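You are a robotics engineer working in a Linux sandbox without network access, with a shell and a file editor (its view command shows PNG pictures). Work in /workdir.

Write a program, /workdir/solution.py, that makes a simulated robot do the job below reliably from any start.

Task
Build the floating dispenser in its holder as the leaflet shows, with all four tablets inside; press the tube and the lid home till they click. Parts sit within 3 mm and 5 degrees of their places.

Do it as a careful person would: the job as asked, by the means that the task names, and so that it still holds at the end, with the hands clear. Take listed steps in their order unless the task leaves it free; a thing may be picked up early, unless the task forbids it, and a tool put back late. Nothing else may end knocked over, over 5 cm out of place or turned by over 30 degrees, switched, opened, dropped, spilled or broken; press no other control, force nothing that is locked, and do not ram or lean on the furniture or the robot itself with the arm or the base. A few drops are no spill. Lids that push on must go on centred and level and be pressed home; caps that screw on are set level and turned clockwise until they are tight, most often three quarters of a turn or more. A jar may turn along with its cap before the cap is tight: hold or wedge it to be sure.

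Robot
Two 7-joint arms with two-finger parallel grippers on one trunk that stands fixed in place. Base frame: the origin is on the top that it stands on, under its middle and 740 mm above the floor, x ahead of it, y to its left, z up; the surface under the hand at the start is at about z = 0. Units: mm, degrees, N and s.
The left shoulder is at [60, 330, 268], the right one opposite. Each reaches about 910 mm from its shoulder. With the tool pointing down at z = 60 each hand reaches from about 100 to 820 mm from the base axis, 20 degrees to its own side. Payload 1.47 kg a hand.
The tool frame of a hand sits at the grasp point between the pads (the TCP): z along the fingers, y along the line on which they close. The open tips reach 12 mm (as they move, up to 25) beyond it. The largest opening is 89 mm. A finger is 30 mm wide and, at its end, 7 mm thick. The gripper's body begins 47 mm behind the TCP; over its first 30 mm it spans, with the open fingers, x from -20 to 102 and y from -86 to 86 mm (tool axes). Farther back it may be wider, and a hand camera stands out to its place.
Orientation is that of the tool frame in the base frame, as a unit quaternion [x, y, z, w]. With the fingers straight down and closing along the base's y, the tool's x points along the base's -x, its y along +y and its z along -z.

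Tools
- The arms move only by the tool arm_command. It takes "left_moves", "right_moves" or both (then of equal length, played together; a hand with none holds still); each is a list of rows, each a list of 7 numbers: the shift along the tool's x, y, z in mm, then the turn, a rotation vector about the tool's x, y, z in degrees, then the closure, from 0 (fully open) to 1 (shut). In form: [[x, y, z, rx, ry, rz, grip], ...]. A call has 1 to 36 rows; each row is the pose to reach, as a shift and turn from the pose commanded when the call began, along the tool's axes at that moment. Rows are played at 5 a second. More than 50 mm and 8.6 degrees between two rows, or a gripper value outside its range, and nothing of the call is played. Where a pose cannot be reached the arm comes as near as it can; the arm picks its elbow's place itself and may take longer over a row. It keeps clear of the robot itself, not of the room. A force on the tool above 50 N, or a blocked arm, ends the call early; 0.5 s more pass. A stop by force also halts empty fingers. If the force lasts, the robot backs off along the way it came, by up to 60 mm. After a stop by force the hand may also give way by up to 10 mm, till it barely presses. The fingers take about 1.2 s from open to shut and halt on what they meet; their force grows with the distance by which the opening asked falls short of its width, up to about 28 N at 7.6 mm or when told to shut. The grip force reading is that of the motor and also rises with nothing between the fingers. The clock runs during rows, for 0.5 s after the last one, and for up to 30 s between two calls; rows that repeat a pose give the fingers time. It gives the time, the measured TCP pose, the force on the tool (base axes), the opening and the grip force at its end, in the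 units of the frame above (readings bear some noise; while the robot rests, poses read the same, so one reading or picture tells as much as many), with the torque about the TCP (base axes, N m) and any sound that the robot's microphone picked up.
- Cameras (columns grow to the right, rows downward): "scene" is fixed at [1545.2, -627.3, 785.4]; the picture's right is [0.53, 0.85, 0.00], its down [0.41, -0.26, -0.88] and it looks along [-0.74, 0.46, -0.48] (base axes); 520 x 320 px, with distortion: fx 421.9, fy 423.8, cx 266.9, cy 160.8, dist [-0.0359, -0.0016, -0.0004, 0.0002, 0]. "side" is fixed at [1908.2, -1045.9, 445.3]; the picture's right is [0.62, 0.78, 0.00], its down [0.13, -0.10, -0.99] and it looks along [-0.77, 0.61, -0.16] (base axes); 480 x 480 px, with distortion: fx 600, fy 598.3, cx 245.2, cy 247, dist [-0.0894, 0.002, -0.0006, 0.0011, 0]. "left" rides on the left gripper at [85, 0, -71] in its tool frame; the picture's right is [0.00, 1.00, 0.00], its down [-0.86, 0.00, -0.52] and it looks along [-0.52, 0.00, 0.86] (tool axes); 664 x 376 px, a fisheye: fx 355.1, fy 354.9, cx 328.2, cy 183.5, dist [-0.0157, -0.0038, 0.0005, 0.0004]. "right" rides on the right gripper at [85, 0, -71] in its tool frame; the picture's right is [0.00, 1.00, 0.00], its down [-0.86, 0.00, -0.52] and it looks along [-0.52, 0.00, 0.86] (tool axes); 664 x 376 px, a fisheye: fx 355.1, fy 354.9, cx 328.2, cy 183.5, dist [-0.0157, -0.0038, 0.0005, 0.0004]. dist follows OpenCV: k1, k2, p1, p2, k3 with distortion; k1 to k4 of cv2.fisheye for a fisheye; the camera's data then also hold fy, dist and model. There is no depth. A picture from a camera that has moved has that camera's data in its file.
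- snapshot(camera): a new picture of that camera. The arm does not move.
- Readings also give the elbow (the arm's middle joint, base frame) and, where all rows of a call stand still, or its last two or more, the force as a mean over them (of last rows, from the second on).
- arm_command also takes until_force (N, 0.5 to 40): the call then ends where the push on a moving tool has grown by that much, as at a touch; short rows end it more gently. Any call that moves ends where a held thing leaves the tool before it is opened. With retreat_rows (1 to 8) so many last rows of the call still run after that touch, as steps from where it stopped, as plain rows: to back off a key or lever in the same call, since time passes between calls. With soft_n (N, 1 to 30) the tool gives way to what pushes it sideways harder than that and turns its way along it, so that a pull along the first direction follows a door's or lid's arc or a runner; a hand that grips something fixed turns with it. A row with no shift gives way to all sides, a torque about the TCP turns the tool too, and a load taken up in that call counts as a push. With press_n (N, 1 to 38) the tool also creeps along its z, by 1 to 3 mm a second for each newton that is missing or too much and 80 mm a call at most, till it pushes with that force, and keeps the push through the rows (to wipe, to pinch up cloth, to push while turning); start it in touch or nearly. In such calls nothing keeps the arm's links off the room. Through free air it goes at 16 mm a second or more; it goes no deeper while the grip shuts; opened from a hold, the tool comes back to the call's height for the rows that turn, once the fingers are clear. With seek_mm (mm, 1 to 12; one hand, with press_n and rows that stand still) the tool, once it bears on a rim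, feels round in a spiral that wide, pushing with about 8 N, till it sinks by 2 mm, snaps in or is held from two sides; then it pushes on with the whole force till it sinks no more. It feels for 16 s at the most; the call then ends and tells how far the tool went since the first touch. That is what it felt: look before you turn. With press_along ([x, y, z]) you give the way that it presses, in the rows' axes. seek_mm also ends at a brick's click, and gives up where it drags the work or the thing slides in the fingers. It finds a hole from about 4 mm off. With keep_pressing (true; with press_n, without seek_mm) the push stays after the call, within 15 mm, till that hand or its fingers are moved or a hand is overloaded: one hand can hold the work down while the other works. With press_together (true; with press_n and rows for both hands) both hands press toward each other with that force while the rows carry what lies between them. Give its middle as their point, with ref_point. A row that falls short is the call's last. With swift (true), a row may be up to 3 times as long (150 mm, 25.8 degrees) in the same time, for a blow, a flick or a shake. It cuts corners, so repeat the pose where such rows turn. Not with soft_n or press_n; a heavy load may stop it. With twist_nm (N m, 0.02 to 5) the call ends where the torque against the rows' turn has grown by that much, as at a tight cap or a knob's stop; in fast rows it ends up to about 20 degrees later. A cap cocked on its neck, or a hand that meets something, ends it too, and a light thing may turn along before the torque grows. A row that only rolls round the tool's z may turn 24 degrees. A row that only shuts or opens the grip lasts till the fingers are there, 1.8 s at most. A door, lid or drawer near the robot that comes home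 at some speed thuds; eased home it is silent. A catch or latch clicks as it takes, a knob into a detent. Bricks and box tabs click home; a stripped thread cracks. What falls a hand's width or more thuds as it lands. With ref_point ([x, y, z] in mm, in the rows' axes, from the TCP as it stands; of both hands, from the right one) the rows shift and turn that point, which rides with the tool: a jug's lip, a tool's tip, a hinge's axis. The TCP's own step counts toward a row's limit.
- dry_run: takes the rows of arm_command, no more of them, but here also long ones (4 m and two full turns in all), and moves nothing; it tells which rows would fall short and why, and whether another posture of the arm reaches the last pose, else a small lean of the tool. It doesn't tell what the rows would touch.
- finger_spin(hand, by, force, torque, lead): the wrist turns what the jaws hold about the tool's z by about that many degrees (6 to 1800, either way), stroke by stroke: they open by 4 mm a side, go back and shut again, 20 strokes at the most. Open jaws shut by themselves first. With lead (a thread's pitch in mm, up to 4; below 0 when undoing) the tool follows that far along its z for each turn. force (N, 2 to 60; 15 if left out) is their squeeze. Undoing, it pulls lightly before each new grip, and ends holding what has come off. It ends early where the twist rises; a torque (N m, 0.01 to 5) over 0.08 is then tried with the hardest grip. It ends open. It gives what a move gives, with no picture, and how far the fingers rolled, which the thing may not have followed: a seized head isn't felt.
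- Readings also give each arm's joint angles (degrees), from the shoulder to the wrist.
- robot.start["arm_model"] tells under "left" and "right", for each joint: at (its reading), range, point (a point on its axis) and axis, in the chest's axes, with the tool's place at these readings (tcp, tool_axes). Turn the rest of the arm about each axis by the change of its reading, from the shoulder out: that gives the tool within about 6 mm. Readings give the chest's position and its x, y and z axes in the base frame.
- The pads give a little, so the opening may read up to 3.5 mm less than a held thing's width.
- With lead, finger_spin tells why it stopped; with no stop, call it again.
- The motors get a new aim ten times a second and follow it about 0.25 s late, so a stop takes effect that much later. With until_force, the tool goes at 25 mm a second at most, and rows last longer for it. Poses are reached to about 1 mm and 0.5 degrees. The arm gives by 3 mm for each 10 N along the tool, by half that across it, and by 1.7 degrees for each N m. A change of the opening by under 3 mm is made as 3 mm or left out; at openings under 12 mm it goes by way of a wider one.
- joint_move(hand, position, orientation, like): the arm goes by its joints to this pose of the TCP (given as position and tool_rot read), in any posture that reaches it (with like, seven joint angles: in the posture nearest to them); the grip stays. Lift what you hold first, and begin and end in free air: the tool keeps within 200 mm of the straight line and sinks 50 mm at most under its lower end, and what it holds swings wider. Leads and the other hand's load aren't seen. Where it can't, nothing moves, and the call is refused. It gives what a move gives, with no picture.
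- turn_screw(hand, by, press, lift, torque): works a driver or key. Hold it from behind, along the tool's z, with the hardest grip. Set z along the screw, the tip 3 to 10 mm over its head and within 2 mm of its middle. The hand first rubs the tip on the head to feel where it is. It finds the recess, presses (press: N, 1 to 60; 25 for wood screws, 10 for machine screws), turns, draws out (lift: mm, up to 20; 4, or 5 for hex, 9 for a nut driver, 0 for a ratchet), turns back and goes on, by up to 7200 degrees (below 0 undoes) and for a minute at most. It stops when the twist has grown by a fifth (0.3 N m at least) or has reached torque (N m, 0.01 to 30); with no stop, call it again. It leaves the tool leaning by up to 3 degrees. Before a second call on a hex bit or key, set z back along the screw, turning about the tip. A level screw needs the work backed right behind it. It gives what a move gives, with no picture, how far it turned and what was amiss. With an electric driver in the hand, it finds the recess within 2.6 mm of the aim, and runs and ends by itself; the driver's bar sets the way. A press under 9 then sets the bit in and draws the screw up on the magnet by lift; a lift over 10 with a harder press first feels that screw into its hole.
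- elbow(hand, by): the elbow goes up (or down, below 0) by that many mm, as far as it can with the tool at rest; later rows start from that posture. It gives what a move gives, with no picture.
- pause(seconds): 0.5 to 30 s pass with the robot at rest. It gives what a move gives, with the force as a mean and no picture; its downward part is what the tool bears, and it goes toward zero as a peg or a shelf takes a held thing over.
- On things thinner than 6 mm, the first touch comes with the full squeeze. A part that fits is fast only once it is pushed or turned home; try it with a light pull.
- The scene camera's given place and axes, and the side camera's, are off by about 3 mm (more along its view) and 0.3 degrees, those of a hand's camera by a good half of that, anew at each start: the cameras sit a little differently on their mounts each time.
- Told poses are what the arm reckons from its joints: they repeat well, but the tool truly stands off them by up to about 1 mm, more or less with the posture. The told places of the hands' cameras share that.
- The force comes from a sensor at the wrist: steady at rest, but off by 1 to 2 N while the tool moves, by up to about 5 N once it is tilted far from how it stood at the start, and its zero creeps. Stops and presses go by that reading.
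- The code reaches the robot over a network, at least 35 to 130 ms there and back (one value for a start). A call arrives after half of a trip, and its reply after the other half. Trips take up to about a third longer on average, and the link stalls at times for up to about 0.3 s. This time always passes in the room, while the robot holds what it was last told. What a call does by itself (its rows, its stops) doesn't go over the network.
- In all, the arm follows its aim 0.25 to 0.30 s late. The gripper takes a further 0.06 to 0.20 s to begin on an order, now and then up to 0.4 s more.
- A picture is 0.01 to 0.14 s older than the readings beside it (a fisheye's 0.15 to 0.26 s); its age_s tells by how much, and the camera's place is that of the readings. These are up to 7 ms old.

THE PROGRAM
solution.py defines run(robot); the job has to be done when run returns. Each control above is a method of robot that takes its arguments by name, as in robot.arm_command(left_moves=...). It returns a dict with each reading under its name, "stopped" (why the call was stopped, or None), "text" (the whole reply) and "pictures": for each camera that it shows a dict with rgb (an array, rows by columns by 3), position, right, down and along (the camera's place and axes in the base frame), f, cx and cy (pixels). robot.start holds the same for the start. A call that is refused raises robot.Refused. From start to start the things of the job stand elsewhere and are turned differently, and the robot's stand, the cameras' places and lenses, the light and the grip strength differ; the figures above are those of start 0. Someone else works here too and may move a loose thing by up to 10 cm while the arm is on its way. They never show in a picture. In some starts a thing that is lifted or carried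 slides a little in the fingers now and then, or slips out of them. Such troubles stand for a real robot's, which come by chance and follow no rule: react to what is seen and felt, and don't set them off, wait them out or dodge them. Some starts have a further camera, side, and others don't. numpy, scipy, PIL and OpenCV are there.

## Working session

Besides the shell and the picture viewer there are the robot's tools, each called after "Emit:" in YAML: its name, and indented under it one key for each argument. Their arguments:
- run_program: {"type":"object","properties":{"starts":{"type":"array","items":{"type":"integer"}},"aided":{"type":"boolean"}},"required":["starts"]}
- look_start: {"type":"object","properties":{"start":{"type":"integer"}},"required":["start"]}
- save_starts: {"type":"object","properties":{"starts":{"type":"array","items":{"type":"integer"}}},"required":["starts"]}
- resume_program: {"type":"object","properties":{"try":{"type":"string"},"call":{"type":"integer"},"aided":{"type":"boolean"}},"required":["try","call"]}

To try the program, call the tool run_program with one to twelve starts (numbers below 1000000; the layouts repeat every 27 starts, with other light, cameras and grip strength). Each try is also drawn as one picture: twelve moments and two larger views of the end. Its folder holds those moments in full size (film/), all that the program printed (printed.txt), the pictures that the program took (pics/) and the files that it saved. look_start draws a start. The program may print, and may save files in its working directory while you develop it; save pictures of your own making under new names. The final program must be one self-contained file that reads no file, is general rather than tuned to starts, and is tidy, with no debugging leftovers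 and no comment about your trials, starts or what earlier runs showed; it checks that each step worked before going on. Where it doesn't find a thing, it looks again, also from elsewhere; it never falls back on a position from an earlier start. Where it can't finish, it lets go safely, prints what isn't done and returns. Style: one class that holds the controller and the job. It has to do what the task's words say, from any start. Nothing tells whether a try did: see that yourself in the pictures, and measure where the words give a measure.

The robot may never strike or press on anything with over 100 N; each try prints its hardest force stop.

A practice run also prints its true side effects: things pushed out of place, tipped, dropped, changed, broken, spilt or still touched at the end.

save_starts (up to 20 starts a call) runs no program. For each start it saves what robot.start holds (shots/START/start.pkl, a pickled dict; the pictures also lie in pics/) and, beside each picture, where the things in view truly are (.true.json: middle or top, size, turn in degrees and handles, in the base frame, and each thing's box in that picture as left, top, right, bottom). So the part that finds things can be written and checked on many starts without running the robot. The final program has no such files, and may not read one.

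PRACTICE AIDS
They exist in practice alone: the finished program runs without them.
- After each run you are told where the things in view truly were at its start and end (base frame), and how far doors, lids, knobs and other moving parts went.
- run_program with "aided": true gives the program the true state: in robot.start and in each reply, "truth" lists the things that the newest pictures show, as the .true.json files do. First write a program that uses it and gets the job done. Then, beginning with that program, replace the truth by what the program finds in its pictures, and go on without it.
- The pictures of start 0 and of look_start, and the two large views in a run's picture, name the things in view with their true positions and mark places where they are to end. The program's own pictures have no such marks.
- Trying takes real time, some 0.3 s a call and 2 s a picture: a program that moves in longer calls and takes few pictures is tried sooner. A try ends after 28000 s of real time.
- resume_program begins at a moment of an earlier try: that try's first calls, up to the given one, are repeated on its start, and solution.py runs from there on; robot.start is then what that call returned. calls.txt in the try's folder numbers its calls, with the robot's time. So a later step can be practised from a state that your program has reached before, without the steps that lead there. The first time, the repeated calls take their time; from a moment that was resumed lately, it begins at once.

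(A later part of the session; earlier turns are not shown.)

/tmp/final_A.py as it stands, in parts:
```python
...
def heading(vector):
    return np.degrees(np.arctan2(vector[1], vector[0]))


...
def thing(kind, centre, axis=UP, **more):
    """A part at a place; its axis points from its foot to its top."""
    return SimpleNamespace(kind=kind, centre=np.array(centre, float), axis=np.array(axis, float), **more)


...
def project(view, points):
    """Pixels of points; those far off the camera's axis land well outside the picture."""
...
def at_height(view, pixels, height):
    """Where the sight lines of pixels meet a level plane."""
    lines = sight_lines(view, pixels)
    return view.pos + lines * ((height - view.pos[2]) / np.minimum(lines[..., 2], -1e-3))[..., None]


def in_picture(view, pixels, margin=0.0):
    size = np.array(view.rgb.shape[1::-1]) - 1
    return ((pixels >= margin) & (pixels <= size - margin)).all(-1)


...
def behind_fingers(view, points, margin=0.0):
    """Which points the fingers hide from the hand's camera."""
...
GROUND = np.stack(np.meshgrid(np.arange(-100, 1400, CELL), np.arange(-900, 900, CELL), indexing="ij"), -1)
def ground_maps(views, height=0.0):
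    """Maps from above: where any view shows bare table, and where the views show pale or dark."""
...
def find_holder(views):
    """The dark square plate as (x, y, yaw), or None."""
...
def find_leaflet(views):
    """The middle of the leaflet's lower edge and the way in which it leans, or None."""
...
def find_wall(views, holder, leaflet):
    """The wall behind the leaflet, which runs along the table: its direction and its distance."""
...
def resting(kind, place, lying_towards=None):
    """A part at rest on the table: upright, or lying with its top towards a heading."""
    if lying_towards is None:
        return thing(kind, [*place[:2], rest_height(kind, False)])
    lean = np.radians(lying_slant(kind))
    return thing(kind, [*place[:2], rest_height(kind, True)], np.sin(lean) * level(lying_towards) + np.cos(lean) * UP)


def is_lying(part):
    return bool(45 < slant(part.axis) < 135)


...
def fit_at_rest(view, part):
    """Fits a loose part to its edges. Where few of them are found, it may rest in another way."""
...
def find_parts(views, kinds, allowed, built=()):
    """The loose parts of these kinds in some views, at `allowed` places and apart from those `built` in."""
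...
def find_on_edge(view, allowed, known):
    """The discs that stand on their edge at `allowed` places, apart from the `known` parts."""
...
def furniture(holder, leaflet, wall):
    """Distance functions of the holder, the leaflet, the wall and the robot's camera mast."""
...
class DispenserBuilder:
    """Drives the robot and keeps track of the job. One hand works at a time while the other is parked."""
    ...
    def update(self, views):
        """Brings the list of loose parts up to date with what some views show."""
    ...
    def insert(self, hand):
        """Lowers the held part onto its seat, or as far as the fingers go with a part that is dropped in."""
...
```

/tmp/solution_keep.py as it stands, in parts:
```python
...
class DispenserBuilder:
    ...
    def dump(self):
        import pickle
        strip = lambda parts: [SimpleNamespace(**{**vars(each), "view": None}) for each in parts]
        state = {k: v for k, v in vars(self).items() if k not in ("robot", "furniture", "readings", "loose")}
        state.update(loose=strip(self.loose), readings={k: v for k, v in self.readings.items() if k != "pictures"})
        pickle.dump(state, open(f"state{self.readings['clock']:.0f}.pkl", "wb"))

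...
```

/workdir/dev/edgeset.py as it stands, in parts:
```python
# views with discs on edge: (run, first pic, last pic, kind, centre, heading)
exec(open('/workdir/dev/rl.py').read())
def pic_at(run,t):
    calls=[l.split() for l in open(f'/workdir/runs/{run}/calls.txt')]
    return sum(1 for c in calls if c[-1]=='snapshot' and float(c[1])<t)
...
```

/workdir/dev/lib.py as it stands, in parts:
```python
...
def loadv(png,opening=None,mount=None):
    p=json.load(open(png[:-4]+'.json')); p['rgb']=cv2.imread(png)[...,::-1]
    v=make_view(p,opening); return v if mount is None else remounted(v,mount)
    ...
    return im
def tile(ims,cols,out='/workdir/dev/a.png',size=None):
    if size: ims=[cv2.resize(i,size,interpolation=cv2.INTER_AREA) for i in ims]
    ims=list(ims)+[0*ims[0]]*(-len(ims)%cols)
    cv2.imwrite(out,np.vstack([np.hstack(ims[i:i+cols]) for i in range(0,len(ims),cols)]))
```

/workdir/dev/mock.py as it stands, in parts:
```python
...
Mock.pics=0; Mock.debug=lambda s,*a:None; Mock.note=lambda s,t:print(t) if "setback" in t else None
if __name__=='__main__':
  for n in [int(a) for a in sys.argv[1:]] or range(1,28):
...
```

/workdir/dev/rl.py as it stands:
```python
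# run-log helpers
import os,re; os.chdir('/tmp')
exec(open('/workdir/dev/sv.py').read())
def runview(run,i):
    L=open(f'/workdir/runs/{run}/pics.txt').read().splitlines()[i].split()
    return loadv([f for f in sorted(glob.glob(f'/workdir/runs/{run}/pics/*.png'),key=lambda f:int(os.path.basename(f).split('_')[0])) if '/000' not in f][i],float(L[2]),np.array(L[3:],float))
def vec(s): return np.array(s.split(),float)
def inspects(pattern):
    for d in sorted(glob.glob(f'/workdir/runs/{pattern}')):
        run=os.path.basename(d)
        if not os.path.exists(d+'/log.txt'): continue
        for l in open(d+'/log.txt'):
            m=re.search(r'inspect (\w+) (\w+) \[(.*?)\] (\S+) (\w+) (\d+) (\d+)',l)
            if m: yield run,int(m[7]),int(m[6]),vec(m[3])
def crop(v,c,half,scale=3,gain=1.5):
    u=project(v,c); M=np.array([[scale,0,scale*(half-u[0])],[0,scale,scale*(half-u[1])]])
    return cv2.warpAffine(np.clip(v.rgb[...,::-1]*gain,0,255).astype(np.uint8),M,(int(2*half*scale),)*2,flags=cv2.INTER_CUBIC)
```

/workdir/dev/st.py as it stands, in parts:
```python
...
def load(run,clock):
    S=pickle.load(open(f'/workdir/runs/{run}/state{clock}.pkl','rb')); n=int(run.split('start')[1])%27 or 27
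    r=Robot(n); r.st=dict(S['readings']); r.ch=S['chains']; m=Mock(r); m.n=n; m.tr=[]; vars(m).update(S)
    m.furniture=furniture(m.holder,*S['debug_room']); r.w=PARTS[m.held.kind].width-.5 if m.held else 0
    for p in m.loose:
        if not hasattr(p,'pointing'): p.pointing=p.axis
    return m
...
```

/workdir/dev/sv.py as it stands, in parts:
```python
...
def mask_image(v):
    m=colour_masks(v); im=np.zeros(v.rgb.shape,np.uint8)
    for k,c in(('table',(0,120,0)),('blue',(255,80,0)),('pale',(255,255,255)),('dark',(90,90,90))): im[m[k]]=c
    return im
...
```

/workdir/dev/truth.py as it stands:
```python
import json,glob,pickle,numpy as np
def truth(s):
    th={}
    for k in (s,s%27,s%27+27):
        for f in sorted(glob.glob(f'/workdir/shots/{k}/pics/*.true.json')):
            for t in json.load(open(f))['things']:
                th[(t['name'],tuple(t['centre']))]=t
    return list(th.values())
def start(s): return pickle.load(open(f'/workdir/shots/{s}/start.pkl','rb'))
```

```bash
cd /workdir && cat dev/sv.py | head -60; awk '$4=="snapshot" && $2>90 && $2<130' runs/067_start215/calls.txt; awk '$4=="snapshot" && $2>2500 && $2<2800' runs/067_start215/calls.txt | tr '\n' ';' | sed 's/ s snapshot//g'
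```

```text
exec(open('/workdir/dev/lib.py').read()); exec(open('/workdir/dev/truth.py').read())
NAMES={'flow sleeve':'sleeve','ballast weight':'ballast','biofilm tablet':'tablet','float':'float','tablet tube':'tube','dispenser lid':'lid','leaflet':'leaflet'}
def survey(s):
    d=sorted(glob.glob(f'/workdir/runs/01[234]_start{s}'))[-1]
    fs=[f for f in sorted(glob.glob(d+'/pics/*.png')) if '/000' not in f]
    return [loadv(f,None if 'scene' in f else 88.7) for f in fs]
def true_things(s):
    T=truth(s)
    for f in glob.glob(f'/workdir/runs/01[34]_start{s}/truth.pkl'): T+=pickle.load(open(f,'rb'))
    out={}
    for t in T: out[(t['name'],round(t['centre'][0]),round(t['centre'][1]))]=thing(NAMES.get(t['name'],t['name']),t['centre'],yaw=t['yaw'],tilt=t['tilt'])
    return list(out.values())
def mask_image(v):
    m=colour_masks(v); im=np.zeros(v.rgb.shape,np.uint8)
    for k,c in(('table',(0,120,0)),('blue',(255,80,0)),('pale',(255,255,255)),('dark',(90,90,90))): im[m[k]]=c
    return im
def bgr(v,gain=1.2): return np.clip(v.rgb[...,::-1]*gain,0,255).astype(np.uint8)
62 103.4 s snapshot
65 107.8 s snapshot
67 111.5 s snapshot
70 119.5 s snapshot
73 123.7 s snapshot
77 127.9 s snapshot
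1485 2505.4;1490 2515.4;1493 2520.5;1496 2526.5;1501 2539.3;1504 2543.4;1509 2552.7;1512 2557.2;1518 2569.1;1521 2574.9;1527 2587.8;1532 2595.9;1535 2600.0;1538 2603.6;1541 2608.5;1543 2611.3;1546 2616.2;1549 2622.7;1552 2629.6;1555 2634.3;1557 2639.3;1560 2645.6;1563 2651.2;1566 2655.8;1570 2663.7;1574 2670.8;1579 2679.3;1584 2689.5;1587 2696.3;1589 2698.2;1592 2705.1;1595 2710.1;1597 2713.7;1600 2718.8;1603 2724.9;1606 2745.4;1612 2760.2;1618 2776.0;1623 2784.7;1625 2786.5;1635 2799.2;
```

```bash
cd /workdir && cat > dev/pc.py <<'EOF'
# pc.py run call call ... : tiles raw pictures by call number
import sys,glob,cv2,numpy as np
run=sys.argv[1]; ims=[]
for a in sys.argv[2:]:
    f=glob.glob(f'/workdir/runs/{run}/pics/{int(a):03d}_*.png')[0]
    im=np.clip(cv2.imread(f)*1.3,0,255).astype(np.uint8); cv2.putText(im,f.split('/')[-1],(5,20),0,.6,(0,255,255),2); ims.append(im)
n=2 if len(ims)<=6 else 3
if n==3: ims=[cv2.resize(i,(470,266),interpolation=cv2.INTER_AREA) for i in ims]
while len(ims)%n: ims.append(ims[0]*0)
cv2.imwrite('/workdir/dev/a.png',np.vstack([np.hstack(ims[i:i+n]) for i in range(0,len(ims),n)]))
EOF
python dev/pc.py 067_start215 62 65 67 1603 1606 1612
```

```text
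Traceback (most recent call last):
  File "/workdir/dev/pc.py", line 5, in <module>
    f=glob.glob(f'/workdir/runs/{run}/pics/{int(a):03d}_*.png')[0]
      ~~~~~~~~~~~~~~~~~~~~~~~~~~~~~~~~~~~~~~~~~~~~~~~~~~~~~~~~~^^^
IndexError: list index out of range
```

```bash
cd /workdir && ls runs/067_start215/pics/*.png | xargs -n1 basename | sort -n | sed -n '14,30p' | tr '\n' ' '; echo; ls runs/067_start215/pics/*.png | xargs -n1 basename | sort -n | tail -60 | tr '\n' ' '; sed -n 50,60p runs/067_start215/calls.txt
```

```text
041_right.png 045_right.png 051_right.png 055_right.png 064_right.png 067_right.png 077_right.png 081_right.png 083_right.png 087_right.png 091_right.png 095_right.png 098_right.png 104_left.png 107_left.png 110_left.png 115_left.png 
1653_right.png 1658_left.png 1661_left.png 1663_left.png 1666_left.png 1669_left.png 1671_left.png 1674_left.png 1677_left.png 1680_left.png 1686_left.png 1692_right.png 1697_right.png 1699_right.png 1709_right.png 1711_right.png 1718_left.png 1723_left.png 1725_left.png 1732_left.png 1734_left.png 1739_left.png 1744_left.png 1749_right.png 1751_right.png 1756_right.png 1760_right.png 1767_right.png 1772_right.png 1775_right.png 1790_right.png 1793_right.png 1798_right.png 1801_right.png 1810_right.png 1812_right.png 1817_right.png 1820_right.png 1829_right.png 1834_right.png 1839_right.png 1844_right.png 1856_right.png 1860_right.png 1862_right.png 1867_right.png 1872_right.png 1877_left.png 1880_left.png 1885_left.png 1888_left.png 1900_left.png 1904_left.png 1909_left.png 1913_left.png 1925_left.png 1930_left.png 1935_left.png 1938_left.png 1949_left.png 50 86.4 s arm_command
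51 86.5 s snapshot
52 88.4 s arm_command
53 89.3 s joint_move
54 89.4 s snapshot
55 90.7 s arm_command
56 94.7 s arm_command
57 96.5 s arm_command
58 97.9 s arm_command
59 98.9 s arm_command
60 102.3 s arm_command
```

```bash
cd /workdir && cat > dev/pc.py <<'EOF'
# pc.py run call call ... : tiles raw pictures by the call number in calls.txt
import sys,glob,os,cv2,numpy as np
def pic_files(run):
    fs=[f for f in sorted(glob.glob(f'/workdir/runs/{run}/pics/*.png'),key=lambda f:int(os.path.basename(f).split('_')[0])) if '/000' not in f]
    cs=[l.split() for l in open(f'/workdir/runs/{run}/calls.txt') if l.split()[-1]=='snapshot']
    assert len(fs)==len(cs),(len(fs),len(cs))
    return {int(c[0]):(f,float(c[1])) for c,f in zip(cs,fs)}
if __name__=='__main__':
    run=sys.argv[1]; ims=[]; P=pic_files(run)
    for a in sys.argv[2:]:
        f,t=P[int(a)]
        im=np.clip(cv2.imread(f)*1.3,0,255).astype(np.uint8); cv2.putText(im,f'{a} {t} '+f.split('/')[-1],(5,20),0,.6,(0,255,255),2); ims.append(im)
    n=2 if len(ims)<=6 else 3
    if n==3: ims=[cv2.resize(i,(470,266),interpolation=cv2.INTER_AREA) for i in ims]
    while len(ims)%n: ims.append(ims[0]*0)
    cv2.imwrite('/workdir/dev/a.png',np.vstack([np.hstack(ims[i:i+n]) for i in range(0,len(ims),n)]))
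EOF
python dev/pc.py 067_start215 62 65 67 1603 1606 1612
```

```text
(no output)
```

View /workdir/dev/a.png

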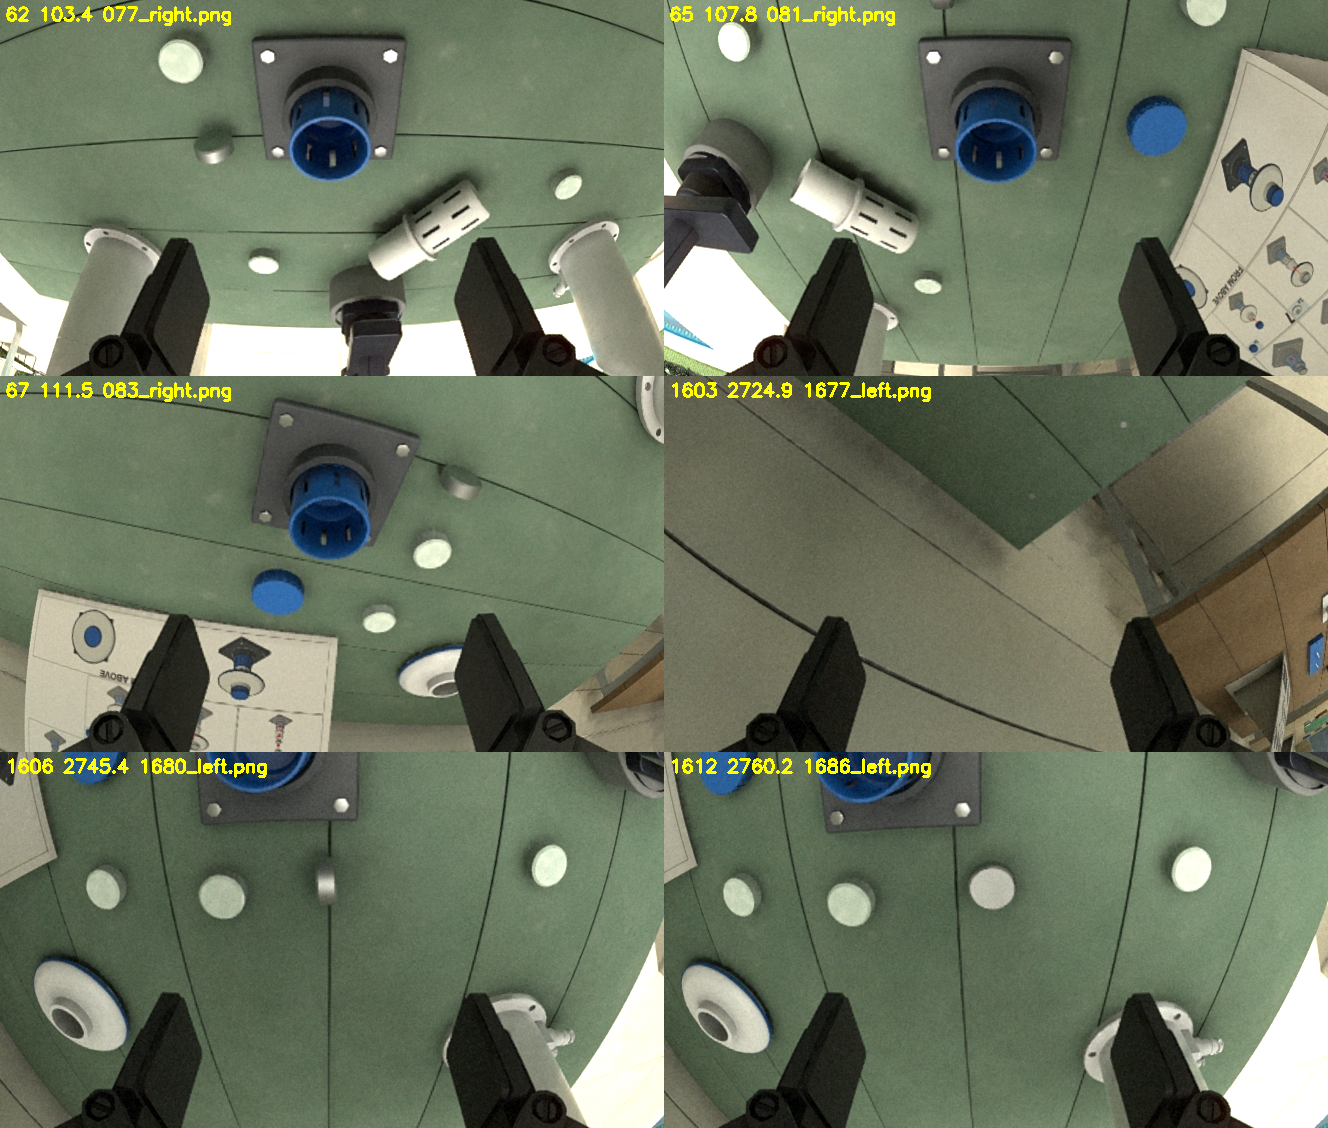

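```bash
cd /workdir && cat dev/lib.py && cat src/30_vision.py
```

```text
import glob,json,sys,os,pickle,time
for _f in sorted(glob.glob('/workdir/src/*.py')): exec(compile(open(_f).read(),_f,'exec'))
np.set_printoptions(precision=2,suppress=True,linewidth=200)
def loadv(png,opening=None,mount=None):
    p=json.load(open(png[:-4]+'.json')); p['rgb']=cv2.imread(png)[...,::-1]
    v=make_view(p,opening); return v if mount is None else remounted(v,mount)
def draw(v,parts,half=None,scale=3,gain=1.5,shape=None):
    im=cv2.resize(np.clip(v.rgb[...,::-1]*gain,0,255).astype(np.uint8),None,fx=scale,fy=scale,interpolation=cv2.INTER_CUBIC)
    for p in parts:
        P,_=visible_edges(shape or PARTS[p.kind],p.centre,p.axis,v.pos); P=P[~behind_fingers(v,P,.3)]
        for u in (project(v,P)+.5)*scale-.5: cv2.circle(im,(int(round(u[0])),int(round(u[1]))),1,(0,0,255),-1)
    if half:
        u=np.clip((project(v,parts[0].centre)*scale).astype(int),0,[im.shape[1],im.shape[0]]); h=int(half*scale); im=cv2.copyMakeBorder(im,h,h,h,h,0)[u[1]:u[1]+2*h,u[0]:u[0]+2*h]
    return im
def tile(ims,cols,out='/workdir/dev/a.png',size=None):
    if size: ims=[cv2.resize(i,size,interpolation=cv2.INTER_AREA) for i in ims]
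    ims=list(ims)+[0*ims[0]]*(-len(ims)%cols)
    cv2.imwrite(out,np.vstack([np.hstack(ims[i:i+cols]) for i in range(0,len(ims),cols)]))
# ------------------------------------------------------------------------------------------
# Cameras
# ------------------------------------------------------------------------------------------
LEAST_GREEN = 0.17   # keeps the wall from being taken for the table where little of the table shows


def make_view(picture, opening=None):
    """A picture with its camera. For a hand camera, `opening` is that of the fingers."""
    left, _, right = np.linalg.svd(np.array([picture["right"], picture["down"], picture["along"]], float))
    view = SimpleNamespace(
        rgb=np.asarray(picture["rgb"])[..., :3].astype(np.float32), pos=np.array(picture["position"], float),
        rot=left @ right, focal=np.array([picture["f"], picture.get("fy", picture["f"])], float),
        middle=np.array([picture["cx"], picture["cy"]], float), fisheye=picture.get("model") == "fisheye",
        dist=np.array(picture.get("dist", [0.0] * 5), float), opening=opening, masks=None)
    view.smooth = cv2.GaussianBlur(view.rgb, (0, 0), 0.7)
    if opening is not None:
        sin, cos = np.sin(np.radians(CAMERA_PITCH)), np.cos(np.radians(CAMERA_PITCH))
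        view.tool_rot = view.rot.T @ np.array([[0, 1, 0], [-cos, 0, -sin], [-sin, 0, cos]])
        view.tool_pos = view.pos - view.tool_rot @ CAMERA_PLACE
    return view


def remounted(view, mount):
    """The view with its camera shifted and turned by `mount` (six numbers, camera axes)."""
    return SimpleNamespace(**{**vars(view), "pos": view.pos + mount[:3] @ view.rot, "rot": turn(mount[3:]) @ view.rot})


def distortion(view, value):
    square, k = value * value, view.dist
    if view.fisheye:
        return 1 + square * (k[0] + square * (k[1] + square * (k[2] + square * k[3])))
    return 1 + square * (k[0] + square * k[1])


def project(view, points):
    """Pixels of points; those far off the camera's axis land well outside the picture."""
    local = (np.asarray(points, float) - view.pos) @ view.rot.T
    across = np.hypot(local[..., 0], local[..., 1]) + 1e-9
    angle = np.arctan2(across, local[..., 2])
    spread = np.minimum(angle, 1.5) if view.fisheye else np.tan(np.minimum(angle, 1.0))
    return local[..., :2] * (spread * distortion(view, spread) / across)[..., None] * view.focal + view.middle


def sight_lines(view, pixels):
    offset = (np.asarray(pixels, float) - view.middle) / view.focal
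    radius = np.hypot(offset[..., 0], offset[..., 1]) + 1e-9
    spread = radius
    for _ in range(5):
        spread = radius / distortion(view, spread)
    angle = spread if view.fisheye else np.arctan(spread)
    return np.concatenate([offset * (np.sin(angle) / radius)[..., None], np.cos(angle)[..., None]], -1) @ view.rot


def at_height(view, pixels, height):
    """Where the sight lines of pixels meet a level plane."""
    lines = sight_lines(view, pixels)
    return view.pos + lines * ((height - view.pos[2]) / np.minimum(lines[..., 2], -1e-3))[..., None]


def in_picture(view, pixels, margin=0.0):
    size = np.array(view.rgb.shape[1::-1]) - 1
    return ((pixels >= margin) & (pixels <= size - margin)).all(-1)


def sample(image, pixels):
    """Values of an image at a two-dimensional array of pixels."""
    pixels = pixels.astype(np.float32)
    return cv2.remap(image, pixels[..., 0], pixels[..., 1], cv2.INTER_LINEAR)


def finger_boxes(opening):
    """The fingers and their links as boxes (low corner, high corner) in the tool frame."""
    tip, half = tip_reach(opening), opening / 2
    one = [((-15, half, tip - 20), (15, half + 7, tip)),
           ((-15, half, tip - 52), (15, half + 14, tip - 18)),
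           ((-15, half + 2, tip - 75), (15, half + 30, tip - 40))]
    return np.array(one + [((low[0], -high[1], low[2]), (high[0], -low[1], high[2])) for low, high in one], float)


def behind_fingers(view, points, margin=0.0):
    """Which points the fingers hide from the hand's camera."""
    if view.opening is None:
        return np.zeros(len(points), bool)
    eye = (view.pos - view.tool_pos) @ view.tool_rot
    lines = (points - view.pos) @ view.tool_rot + 1e-9
    boxes = finger_boxes(view.opening) + np.array([-margin, margin])[:, None]
    cuts = (boxes[:, :, None, :] - eye) / lines
    enter, leave = cuts.min(1).max(-1), cuts.max(1).min(-1)
    return ((enter < leave) & (enter > 0) & (enter < 1)).any(0)


def colour_masks(view):
    """Sorts the pixels into table, blue, pale and dark by how they differ from the table's green."""
    if view.masks is None:
        logs = np.log(cv2.GaussianBlur(view.rgb, (0, 0), 1.3) + 4)
        green = 2 * logs[..., 1] - logs[..., 0] - logs[..., 2]
        blue = logs[..., 2] - logs[..., 1]
        light = np.log(view.smooth.mean(-1) + 4)
        usable = (blue < 0.05) & (light > 3.5)
        likely = usable & (green > np.clip(LEAST_GREEN, *np.percentile(green[usable], [85, 98]) - 0.1))
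        strength = np.median(green[likely])
        green, blue, light = green - strength, blue - np.median(blue[likely]), light - np.median(light[likely])
        cold = logs[..., 2] - logs[..., 0]
        is_blue = ((blue > 0.33) & (cold > 0.3)) | ((blue > 0.22) & (cold > 0.45))
        is_table = (green > -0.4 * strength) & (light < 0.38) & ~is_blue
        rest = ~is_table & ~is_blue
        free = np.ones(light.shape, bool)
        if view.opening is not None:
            grid = np.stack(np.meshgrid(np.arange(0, light.shape[1], 4), np.arange(0, light.shape[0], 4)), -1)
            hidden = behind_fingers(view, view.pos + 500 * sight_lines(view, grid).reshape(-1, 3), 0.8)
            free = ~np.kron(hidden.reshape(grid.shape[:2]), np.ones((4, 4), bool))[:light.shape[0], :light.shape[1]]
        view.masks = dict(table=is_table & free, blue=is_blue & free, pale=rest & (light > -0.05) & free,
                          dark=rest & (light <= -0.05) & free, free=free, green=1 + green / strength, light=light)
    return view.masks


# ------------------------------------------------------------------------------------------
# Measuring a part by its edges
# ------------------------------------------------------------------------------------------
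def moved(part, twist):
    """The part shifted and turned about its middle by six numbers."""
    return thing(part.kind, part.centre + twist[:3], turn(twist[3:]) @ part.axis)


def edge_profiles(view, part, shape, twists, reach):
    """Edge strength across each visible edge of a part, and how far each twist shifts that edge."""
    points, tangents = visible_edges(shape, part.centre, part.axis, view.pos)
    pixels = project(view, points)
    keep = in_picture(view, pixels, 3) & ~behind_fingers(view, points, 0.3)
    points, tangents, pixels = points[keep], tangents[keep], pixels[keep]
    offsets = np.arange(-reach, reach + 0.01, 0.5)
    if not len(points):
        return np.zeros((0, len(offsets))), np.zeros((0, len(twists)))
    along = unit(project(view, points + 0.1 * tangents) - pixels)
    normal = along[:, ::-1] * [1, -1]
    line = pixels[:, None] + normal[:, None] * offsets[:, None]
    colours = sum(sample(view.smooth, line + step * along[:, None]) for step in (-1.5, 0, 1.5)) / 3
    strength = np.linalg.norm(np.gradient(colours, 0.5, axis=1), axis=-1) * in_picture(view, line, 1)
    motions = twists[:, None, :3] + np.cross(np.radians(twists[:, None, 3:]), points - part.centre)
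    shifts = ((project(view, points + 0.01 * motions) - pixels) * normal).sum(-1).T / 0.01
    return ndimage.gaussian_filter1d(strength, 0.8, axis=1), shifts


def fit_edges(views, part, twists, search=0, shape=None):
    """Fits a part's pose to the edges in some views. Each row of `twists` is one way in which it
    may be off, scaled to the expected size of that error; the first `search` of them are tried on
    a grid before the fine fit. The result's `support` is the share that was found of its `edges` in sight."""
    shape, twists = shape or PARTS[part.kind], np.array(twists, float)
    amounts = np.zeros(len(twists))

    def profiles(reach):
        found = [edge_profiles(view, moved(part, amounts @ twists), shape, twists, reach) for view in views]
        return np.vstack([each[0] for each in found]), np.vstack([each[1] for each in found])

    for span in (2.0, 0.6) if search else ():
        strength, shifts = profiles(30)
        strength = ndimage.gaussian_filter1d(strength / (strength + 8), span, axis=1)
        grid = np.stack(np.meshgrid(*[np.linspace(-span, span, 21 if search > 2 else 41)] * search), -1)
        grid = grid.reshape(-1, search)
        columns = np.clip(np.round(grid @ shifts[:, :search].T * 2).astype(int) + 60, 0, 120)
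        amounts[:search] += grid[strength[np.arange(len(strength)), columns].sum(1).argmax()]
    support = 0.0
    for reach in (3.0, 2.0, 2.0, 2.0):
        strength, shifts = profiles(reach)
        if len(strength) < 12:
            break
        rows, peak = np.arange(len(strength)), strength.argmax(1)
        inner = np.clip(peak, 1, strength.shape[1] - 2)
        before, top, after = (strength[rows, inner + step] for step in (-1, 0, 1))
        offset = (inner + np.clip((before - after) / (2 * (before - 2 * top + after) - 1e-6), -1, 1)) / 2 - reach
        weight = (peak == inner) * np.clip((top - 1.5) / 5, 0, 1)
        step = np.zeros(len(twists))
        for _ in range(4):
            error = offset - shifts @ step
            robust = weight / (1 + (error / 0.6) ** 2) ** 2 if step.any() else weight
            step = np.linalg.solve((shifts.T * robust) @ shifts + np.eye(len(twists)),
                                   (shifts.T * robust) @ offset - amounts)
        amounts += step
        support = np.mean((weight > 0.2) & (abs(offset - shifts @ step) < 1.0))
    result = moved(part, amounts @ twists)
    result.support, result.edges = support, len(strength)
    return result


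def twists_along(rot, *errors):
    """Rows for fit_edges from pairs (index of the shift or turn along the axes `rot`, its size)."""
    rows = np.zeros((len(errors), 6))
    for row, (index, size) in zip(rows, errors):
        row[index // 3 * 3:index // 3 * 3 + 3] = size * rot[:, index % 3]
    return rows
```

```bash
cd /workdir && cat > /tmp/e1.py <<'EOF'
exec(open('/workdir/dev/rl.py').read())
sys.path.insert(0,'/workdir/dev'); from pc import pic_files
P=pic_files('067_start215')
B=np.array([236,140,17.])
v=loadv(P[1606][0],88.7); f=fit_at_rest(v,resting('tablet',at_height(v,np.array([326.,882-752]),17),0.0)); print(f.kind,f.centre,heading(f.axis),f.support)
B=f.centre
ims=[]
for c,(fn,t) in P.items():
    if not 100<t<450: continue
    v=loadv(fn,88.7)
    u=project(v,B); vis=in_picture(v,u,10) and not behind_fingers(v,B[None],3)[0]
    ok=lambda p: np.hypot(*(p[:2]-[281,50]))>45 and 40<p[0]<800 and abs(p[1])<600
    fp=find_parts([v],['tablet','tube','float','lid'],ok); fe=find_on_edge(v,ok,fp)
    d=np.linalg.norm(B-v.pos)
    print(c,t,fn[-13:],'vis' if vis else '-',f'{d/v.pos[2]:.2f} {d:.0f}',[(p.kind,p.centre[:2].round().tolist(),round(p.match,2)) for p in fp if p.kind=='tablet' and min(np.hypot(*(p.centre[:2]-q)) for q in ([68,128],[324,160],[433,149],[193,-213]))>15],[(p.centre[:2].round().tolist(),round(p.match,2)) for p in fe])
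    if vis and d<520:
        im=np.hstack([crop(v,B,30,2.5,1.3)]); cv2.putText(im,str(c),(3,14),0,.5,(0,255,255),1)
        m=mask_image(v); M=np.array([[2.5,0,2.5*(30-u[0])],[0,2.5,2.5*(30-u[1])]]); ims.append(np.hstack([im,cv2.warpAffine(m,M,(150,150),flags=cv2.INTER_NEAREST)]))
tile(ims[:24],4)
EOF
python /tmp/e1.py
```

```text
ballast [247.97 143.76  17.  ] 6.793493611357964 0.6707317073170732
62 103.4 077_right.png vis 1.22 302 [] [([248.0, 146.0], np.float32(0.67))]
65 107.8 081_right.png - 0.96 238 [] []
67 111.5 083_right.png vis 1.15 285 [] [([243.0, 145.0], np.float32(0.57))]
70 119.5 087_right.png vis 1.34 331 [] [([246.0, 145.0], np.float32(0.81))]
73 123.7 091_right.png vis 0.96 390 [] [([247.0, 145.0], np.float32(0.68))]
77 127.9 095_right.png vis 1.02 412 [] [([247.0, 144.0], np.float32(0.75))]
79 130.0 098_right.png vis 1.11 452 [('tablet', [173.0, -85.0], np.float32(0.68)), ('tablet', [111.0, 321.0], np.float32(0.65))] [([109.0, 1.0], np.float32(0.62)), ([247.0, 146.0], np.float32(0.74))]
84 140.5 /104_left.png vis 1.16 471 [('tablet', [651.0, 125.0], np.float32(0.63))] [([244.0, 149.0], np.float32(0.85))]
87 145.5 /107_left.png vis 1.14 397 [] [([247.0, 146.0], np.float32(0.71))]
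89 148.2 /110_left.png - 1.26 512 [] [([88.0, -264.0], np.float32(0.78)), ([693.0, -576.0], np.float32(0.57))]
93 156.3 /115_left.png vis 1.34 470 [] [([246.0, 153.0], np.float32(0.83))]
95 158.5 /117_left.png - 1.45 588 [('tablet', [653.0, 129.0], np.float32(0.62))] []
98 164.0 /120_left.png - 1.48 607 [('tablet', [697.0, -253.0], np.float32(0.76))] [([528.0, -125.0], np.float32(0.58))]
103 174.5 126_right.png vis 5.20 836 [] []
106 179.5 130_right.png - 2.11 737 [] []
109 182.4 133_right.png vis 2.37 827 [] []
112 185.6 136_right.png vis 2.08 843 [] [([186.0, -76.0], np.float32(0.57))]
115 191.3 140_right.png vis 1.41 493 [] [([248.0, 136.0], np.float32(0.67))]
118 196.7 143_right.png - 2.15 869 [('tablet', [684.0, -282.0], np.float32(0.62))] [([569.0, -305.0], np.float32(0.58))]
121 201.7 147_right.png vis 1.32 461 [] []
124 204.7 150_right.png vis 1.27 516 [] [([77.0, 119.0], np.float32(0.86))]
127 209.0 153_right.png - 1.86 755 [] []
130 212.4 157_right.png vis 1.36 553 [] [([247.0, 145.0], np.float32(0.77))]
133 216.6 160_right.png - 1.03 359 [] [([109.0, 271.0], np.float32(0.57))]
139 226.6 167_right.png - 2.42 842 [('tablet', [316.0, 5.0], np.float32(0.74)), ('tablet', [316.0, 78.0], np.float32(0.63))] []
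145 236.9 174_right.png vis 1.22 292 [] [([246.0, 145.0], np.float32(0.81))]
147 239.6 176_right.png vis 1.40 336 [] [([246.0, 142.0], np.float32(0.8)), ([433.0, 133.0], np.float32(0.92))]
149 242.1 178_right.png vis 1.08 438 [] [([71.0, 115.0], np.float32(0.73))]
151 244.2 180_right.png vis 1.21 491 [] [([570.0, 250.0], np.float32(0.63))]
154 247.2 183_right.png - 1.35 550 [] []
157 252.3 187_right.png vis 1.16 472 [('tablet', [95.0, -22.0], np.float32(0.61))] [([247.0, 145.0], np.float32(0.8))]
160 255.3 190_right.png vis 1.00 350 [] [([247.0, 146.0], np.float32(0.74)), ([129.0, 312.0], np.float32(0.62))]
162 259.4 192_right.png - 1.47 596 [] [([572.0, 253.0], np.float32(0.57))]
165 262.6 195_right.png - 1.61 651 [] []
170 270.3 /201_left.png vis 1.10 448 [] [([247.0, 148.0], np.float32(0.76))]
172 273.3 /203_left.png - 1.35 548 [] []
175 279.1 /206_left.png - 1.34 468 [] []
181 290.0 213_right.png - 1.75 714 [] []
187 301.2 /220_left.png - 1.56 545 [] [([764.0, -71.0], np.float32(0.67))]
192 309.6 225_right.png - 1.86 755 [] []
195 313.6 228_right.png vis 1.82 738 [] [([507.0, -296.0], np.float32(0.84)), ([244.0, 139.0], np.float32(0.79)), ([505.0, -273.0], np.float32(0.72))]
198 317.7 /232_left.png vis 1.33 540 [] [([78.0, 137.0], np.float32(0.65))]
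201 322.7 /235_left.png vis 1.46 594 [] [([243.0, 142.0], np.float32(0.76))]
204 329.4 /238_left.png vis 1.40 488 [] [([123.0, 350.0], np.float32(0.57)), ([246.0, 153.0], np.float32(0.83))]
207 334.3 241_right.png - 2.41 842 [('tablet', [317.0, 4.0], np.float32(0.69))] []
211 342.3 246_right.png vis 1.40 336 [] [([199.0, -208.0], np.float32(0.91)), ([493.0, -19.0], np.float32(0.63)), ([246.0, 144.0], np.float32(0.76))]
213 345.9 248_right.png vis 1.06 433 [] [([247.0, 145.0], np.float32(0.79))]
215 347.7 250_right.png vis 1.19 484 [] [([247.0, 9.0], np.float32(0.67)), ([248.0, 146.0], np.float32(0.78))]
218 351.3 253_right.png vis 1.22 497 [] [([247.0, 138.0], np.float32(0.67))]
220 353.9 255_right.png vis 1.06 371 [] [([247.0, 146.0], np.float32(0.82))]
222 356.9 257_right.png vis 1.34 543 [] [([328.0, 98.0], np.float32(0.63))]
224 360.0 260_right.png - 1.02 358 [] [([256.0, 150.0], np.float32(0.65)), ([122.0, 308.0], np.float32(0.61))]
228 367.7 264_right.png - 1.71 693 [('tablet', [506.0, -18.0], np.float32(0.63))] []
233 378.1 /269_left.png - 1.24 438 [] []
236 383.8 /273_left.png - 1.11 455 [] [([621.0, 128.0], np.float32(0.6))]
239 390.0 /276_left.png - 1.29 449 [] [([657.0, 127.0], np.float32(0.68))]
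244 399.6 281_right.png - 2.10 731 [] []
247 404.0 285_right.png - 1.88 763 [] []
249 406.0 287_right.png - 1.87 760 [('tablet', [572.0, 265.0], np.float32(0.62))] [([546.0, -292.0], np.float32(0.62))]
253 411.2 /291_left.png - 1.42 575 [] []
257 418.6 295_right.png - 2.32 809 [] []
259 421.1 297_right.png - 2.22 902 [] [([585.0, -308.0], np.float32(0.59))]
262 426.3 301_right.png - 2.27 795 [] []
265 431.1 /304_left.png - 1.43 498 [] []
268 436.4 /307_left.png - 1.63 569 [] []
272 444.3 /311_left.png vis 1.04 213 [] []
```

```bash
cd /workdir && cat dev/st.py dev/resume.py dev/slip.py; cat /tmp/cfg2.py /tmp/cfg3.py; cat dev/mockall.sh; ls shots | head -40 | tr '\n' ' '
```

```text
# loads a dumped state into the mock
__name__='x'; exec(open('/workdir/dev/mock.py').read())
np.set_printoptions(precision=1,suppress=True,linewidth=200)
def load(run,clock):
    S=pickle.load(open(f'/workdir/runs/{run}/state{clock}.pkl','rb')); n=int(run.split('start')[1])%27 or 27
    r=Robot(n); r.st=dict(S['readings']); r.ch=S['chains']; m=Mock(r); m.n=n; m.tr=[]; vars(m).update(S)
    m.furniture=furniture(m.holder,*S['debug_room']); r.w=PARTS[m.held.kind].width-.5 if m.held else 0
    for p in m.loose:
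        if not hasattr(p,'pointing'): p.pointing=p.axis
    return m
def names(m,hand): return list(m.furniture)+[p.kind for p in m.loose+m.built]+['pedestal','other','floor']
def show(m):
    h=m.active; print('active',h,'held',m.held and m.held.kind,'slack',m.slack,'setbacks',m.setbacks)
    for h in HANDS:
        g=m.hand_gaps(h,[m.pose(h)],m.width(h),m.held if h==m.active else None,floor=LOOSE_TOP)[:,0]; a=m.arm_gaps(h,[m.angles(h)])[:,0]
        print(h,m.pose(h)[0],polar(m.chains[h],h,*m.pose(h)),m.angles(h),'hand',names(m,h)[g.argmin()],g.min().round(),'arm',(list(m.furniture)+[p.kind for p in m.built]+['floor','other'])[a.argmin()],a.min().round())
def why(m,hand,pos,rot):
    chain,angles=m.chains[hand],m.angles(hand); b,e=polar(chain,hand,*m.pose(hand)),polar(chain,hand,pos,rot); b[3]=angles[6]+180+wrap(b[3]-angles[6]-180); out=[]
    for corners in ways_between(b,e):
        legs=[l for l in (sweep(chain,hand,*p) for p in zip(corners,corners[1:])) if l]
        g=m.hand_gaps(hand,sum(legs,[m.pose(hand)]),max(m.width(hand),m.opening[hand]),m.held,floor=LOOSE_TOP)
        if not is_clear(g,20): out.append('H:'+names(m,hand)[(g.min(1)-np.minimum(g[:,[0,-1]].min(1)-2,20)).argmin()]); continue
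        P=[angles]
        for i,l in enumerate(legs):
            more=m.postures_along(hand,m.with_elbow_up(hand,P[-1]),l)
            if more is None: out.append(f'K{i}'); break
            P+=more
        else:
            g=m.arm_gaps(hand,P); out.append('ok' if is_clear(g,8) and g[:,-1].min()>5 and P[-1][5]>0 else f'A{g.min(1).argmin()}' if P[-1][5]>0 else 'wrist')
    print(b,e,*out)


def run(robot):
    import pickle
    S = pickle.load(open(STATES[min(STATES, key=lambda t: abs(t - robot.start["clock"]))], "rb"))
    robot.start.setdefault("arm_model", None)
    b = DispenserBuilder.__new__(DispenserBuilder)
    vars(b).update(S)
    b.robot, b.readings, b.pics = robot, robot.start, -1
    b.furniture = furniture(b.holder, *S["debug_room"])
    b.survey, b.mishaps = lambda: None, (Setback, robot.Refused)
    b.setbacks, b.slack = 2, 0.0
    if globals().get("ONLY_PARK"):
        try:
            b.recover()
            print("parked", b.pose("left")[0], b.angles("left"), b.pose("right")[0], b.angles("right"))
        except Exception as e:
            print("failed", repr(e), b.angles("left"), b.angles("right"))
        return
    b.run()


class Slipping(DispenserBuilder):
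    """Lets parts go at a random row of their carrying."""
    def travel(self, hand, pos, rot):
        kind = self.held and self.held.kind
        if kind in self.plan and self.rng.random() < 0.7:
            legs = self.route(hand, pos, rot)
            if legs and sum(map(len, legs)) > 2:
                self.plan.remove(kind)
                self.setbacks = 0
                count = int(self.rng.integers(sum(map(len, legs))))
                for leg in legs:
                    self.raise_elbow(hand)
                    if count >= len(leg):
                        count -= len(leg)
                        self.play(hand, leg + leg[-1:])
                        continue
                    poses = (leg + leg[-1:] * 4)[:count + 4][:36]
                    p, r = self.pose(hand)
                    rows = [[*(a - p) @ r, *turn_between(r, b) @ r, 1.0 if i < count else 1 - min(PARTS[kind].width + 12, 89) / 89] for i, (a, b) in enumerate(poses)]
                    self.readings = self.robot.arm_command(**{hand + "_moves": np.array(rows).tolist()})

                    self.debug("dropped", kind, self.pose(hand)[0])
                    held, self.held = self.held, None
                    self.set_fingers(hand, PARTS[kind].width + 12)
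                    if np.linalg.norm(self.pose(hand)[0][:2] - self.holder[:2]) < 90:
                        self.straight(hand, self.pose(hand)[0] + 20 * UP)
                    self.held = held
                    self.set_fingers(hand, 0.0)
                    raise Setback("not dropped")
        return super().travel(hand, pos, rot)

    def note(self, text):
        print(f"{self.readings['clock']:6.1f} s  {text}", file=LOG, flush=True)
        if text.startswith("setback"):
            self.dump()
            if self.setbacks in (3, 9):
                print(f"{self.readings['clock']:6.1f} s  [{self.setbacks}] {text[:70]}")


MOST_SETBACKS = 10


def run(robot):
    b = Slipping(robot)
    b.rng = np.random.default_rng(int(abs(robot.start["pictures"]["left"]["rgb"].astype(int).sum())))
    b.plan = list(KINDS)
    b.run()
STATES={392.4:"/workdir/runs/063_start202/state392.pkl"}

KINDS=["sleeve","ballast","tube","tablet","tablet","float","float","lid"]
cd /workdir; (python dev/mock.py $(seq 1 13) > /tmp/m1.txt 2>&1 &  python dev/mock.py $(seq 14 27) > /tmp/m2.txt 2>&1; wait); cat /tmp/m1.txt /tmp/m2.txt | grep -v '^Done' | cut -c1-230
0 1 10 11 12 13 14 15 16 17 18 19 2 20 21 22 23 24 25 26 27 28 29 3 30 31 32 33 34 35 36 37 38 39 4 5 6 7 8 9 
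```

```bash
cd /workdir && cat > /tmp/e2.py <<'EOF'
exec(open('/workdir/dev/rl.py').read())
sys.path.insert(0,'/workdir/dev'); from pc import pic_files
P=pic_files('067_start215'); C=sorted(P)
st=pickle.load(open('/workdir/shots/26/start.pkl','rb'))
class R: start=st; Refused=KeyError
m=DispenserBuilder(R); m.debug=lambda *a:None; m.pics=0
V=[loadv(P[c][0],88.7) for c in C[:4]]
m.holder,leaf=find_holder(V),find_leaflet(V); m.table=cv2.convexHull(GROUND[ground_maps(V)["table"]>0].astype(np.float32)); m.furniture=furniture(m.holder,leaf,find_wall(V,m.holder,leaf))
m.update(V); B=np.array([247,144,17.]); real=[p for p in m.loose if p.kind!='sleeve' and np.linalg.norm(p.centre-B)>30]
m.built=[thing('sleeve',[281,50,41])]
half=int(sys.argv[1])
if not half: print([(p.kind,p.centre.round()) for p in real])
cp=lambda L:[SimpleNamespace(**vars(p)) for p in L]
ph=[]; close=[]
for c in C:
    fn,t=P[c]
    if not 115<t<1380 or C.index(c)%2!=half: continue
    v=loadv(fn,88.7); m.loose=cp(real); m.update([v])
    new=[p for p in m.loose if all(np.linalg.norm(p.centre-q.centre)>30 for q in real)]
    gone=[q for q in real if all(np.linalg.norm(p.centre-q.centre)>30 for p in m.loose)]
    e=find_on_edge(v,m.is_open_table,m.loose+m.built)
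    for p in new+e: p.view=None; ph.append((c,p))
    if gone: print(c,'gone',[(q.kind,q.centre.round()) for q in gone])
pickle.dump((ph,[SimpleNamespace(**{**vars(p),'view':None}) for p in real],m.holder,leaf,m.table,find_wall(V,m.holder,leaf)),open(f'/tmp/ph{half}.pkl','wb'))
EOF
(python /tmp/e2.py 0 > /tmp/o0.txt & python /tmp/e2.py 1 > /tmp/o1.txt; wait); cat /tmp/o0.txt /tmp/o1.txt
cat > /tmp/e3.py <<'EOF'
exec(open('/workdir/dev/rl.py').read())
ph=pickle.load(open('/tmp/ph0.pkl','rb'))[0]+pickle.load(open('/tmp/ph1.pkl','rb'))[0]
cl=[]
for c,p in ph:
    for k in cl:
        if k[0][1].kind==p.kind and is_lying(k[0][1])==is_lying(p) and np.linalg.norm(k[0][1].centre-p.centre)<20: k.append((c,p)); break
    else: cl.append([(c,p)])
for k in sorted(cl,key=lambda k:-len(k)): print(k[0][1].kind,'edge' if is_lying(k[0][1]) else 'flat',k[0][1].centre.round(),len(k),'match',np.round([min(p.match for _,p in k),max(p.match for _,p in k)],2),[c for c,_ in k][:4])
EOF
python /tmp/e3.py
```

```text
[('tablet', array([321., 159.,   8.])), ('tablet', array([432., 145.,   8.])), ('float', array([527., 288.,  19.])), ('tablet', array([ 65., 125.,   8.])), ('tablet', array([ 190., -216.,    8.])), ('lid', array([418.,  30.,   8.])), ('tube', array([143., -51.,  27.]))]
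tablet edge [246. 145.  17.] 106 match [0.56 0.85] [70, 77, 84, 115]
tablet flat [241.  89.   8.] 5 match [0.61 0.69] [422, 654, 694, 754]
tablet flat [319.  14.   8.] 5 match [0.65 0.74] [526, 139, 207, 387]
tablet edge [328.  98.  17.] 4 match [0.55 0.63] [222, 387, 462, 595]
tablet edge [109. 271.  17.] 2 match [0.56 0.57] [133, 793]
tablet edge [247.   9.  17.] 2 match [0.61 0.67] [215, 356]
tablet edge [ 514. -276.   17.] 2 match [0.65 0.72] [324, 195]
tablet edge [326.  30.  18.] 2 match [0.61 0.64] [460, 749]
tablet edge [553. 142.  18.] 2 match [0.59 0.68] [598, 327]
tablet edge [ 693. -576.   17.] 1 match [0.57 0.57] [89]
tablet edge [648. 141.  17.] 1 match [0.66 0.66] [95]
tablet edge [493. -19.  17.] 1 match [0.63 0.63] [211]
tablet edge [240. 677.  17.] 1 match [0.6 0.6] [224]
tablet flat [-54. 349.   8.] 1 match [0.83 0.83] [285]
tablet edge [253. 109.  17.] 1 match [0.63 0.63] [412]
tablet edge [ 102. -266.   17.] 1 match [0.71 0.71] [429]
tablet edge [404. 678.  17.] 1 match [0.67 0.67] [539]
tablet edge [-12. 409.  17.] 1 match [0.59 0.59] [539]
tablet flat [ 60. 511.   8.] 1 match [0.65 0.65] [610]
tablet flat [  47. -454.    8.] 1 match [0.7 0.7] [98]
tablet flat [316.  78.   8.] 1 match [0.63 0.63] [139]
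tablet edge [ 507. -296.   17.] 1 match [0.84 0.84] [195]
tablet flat [268. 625.   8.] 1 match [0.64 0.64] [268]
tablet flat [244.   5.   8.] 1 match [0.63 0.63] [347]
tablet edge [ -40. -159.   17.] 1 match [0.62 0.62] [507]
tablet flat [ -35. -338.    8.] 1 match [0.73 0.73] [541]
tablet edge [492.  19.  17.] 1 match [0.66 0.66] [555]
tablet edge [582. 143.  17.] 1 match [0.55 0.55] [635]
tablet edge [345.  23.  17.] 1 match [0.6 0.6] [694]
tablet edge [490. 129.  17.] 1 match [0.62 0.62] [809]
tablet flat [ 25. 495.   8.] 1 match [0.65 0.65] [826]
tablet flat [ 29. 546.   8.] 1 match [0.6 0.6] [826]
```

```bash
cd /workdir && cat dev/ed.py && grep -n "match" src/60_job.py && sed -n 52,68p src/60_job.py
```

```text
P,V,F,A,J=['/workdir/src/%s.py'%n for n in ('20_parts','30_vision','40_finding','50_arms','60_job')]; H='/workdir/src/10_head.py'
def sub(path, old, new):
    s=open(path).read(); assert s.count(old)==1,(path,old,s.count(old)); open(path,'w').write(s.replace(old,new))
def between(path, a, b, new):
    s=open(path).read(); assert s.count(a)==1,(a,s.count(a)); i=s.index(a); j=s.index(b,i); open(path,'w').write(s[:i]+new+s[j:])
334:            if twins or (not is_piece and (part.match > 0.8 or is_missing)):
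423:            self.debug("on edge", *(np.array([*each.centre, heading(each.axis), each.match]) for each in self.loose if is_on_edge(each)))
438:            match = outline_match(view, fit, 1.0, 3)[0]
439:            self.debug("locate", each.kind, fit.centre, fit.centre - each.centre, slant(each.axis), slant(fit.axis), fit.support, float(match), each.tints[:2], each.pointing @ each.axis, self.pics)
440:            if match + fit.support > 0.9:
691:                                match=1.0, pointing=part.axis, tints=[float(part.kind == "tablet")] * 3))
701:                _, hand, rot, part = min(options, key=lambda each: each[0] + 5 * (each[3].match < 0.68))
    def angles(self, hand):
        return np.array(self.readings[hand + "_joint angles"], float)

    def width(self, hand):
        return self.readings[hand + "_gripper_width"]

    def play(self, hand, poses, **options):
        """Plays poses as rows. Tells whether the call was stopped at a touch that was asked for."""
        for first in range(0, len(poses), CALL_ROWS):
            pos, rot = self.pose(hand)
            rows = [[*(place - pos) @ rot, *turn_between(rot, facing) @ rot, 1 - self.opening[hand] / FULL_OPENING]
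                    for place, facing in poses[first:first + CALL_ROWS]]
            self.readings = self.robot.arm_command(**{hand + "_moves": np.array(rows).tolist()}, **options)
            stopped = self.readings["stopped"]
            self.clicked |= "snap" in self.readings["text"].partition("heard:")[2]
            if "heard" in self.readings["text"]: self.debug("heard", self.readings["text"].partition("heard")[2].splitlines()[0])
            if self.held and self.width(hand) < PARTS[self.held.kind].width - 12:
```

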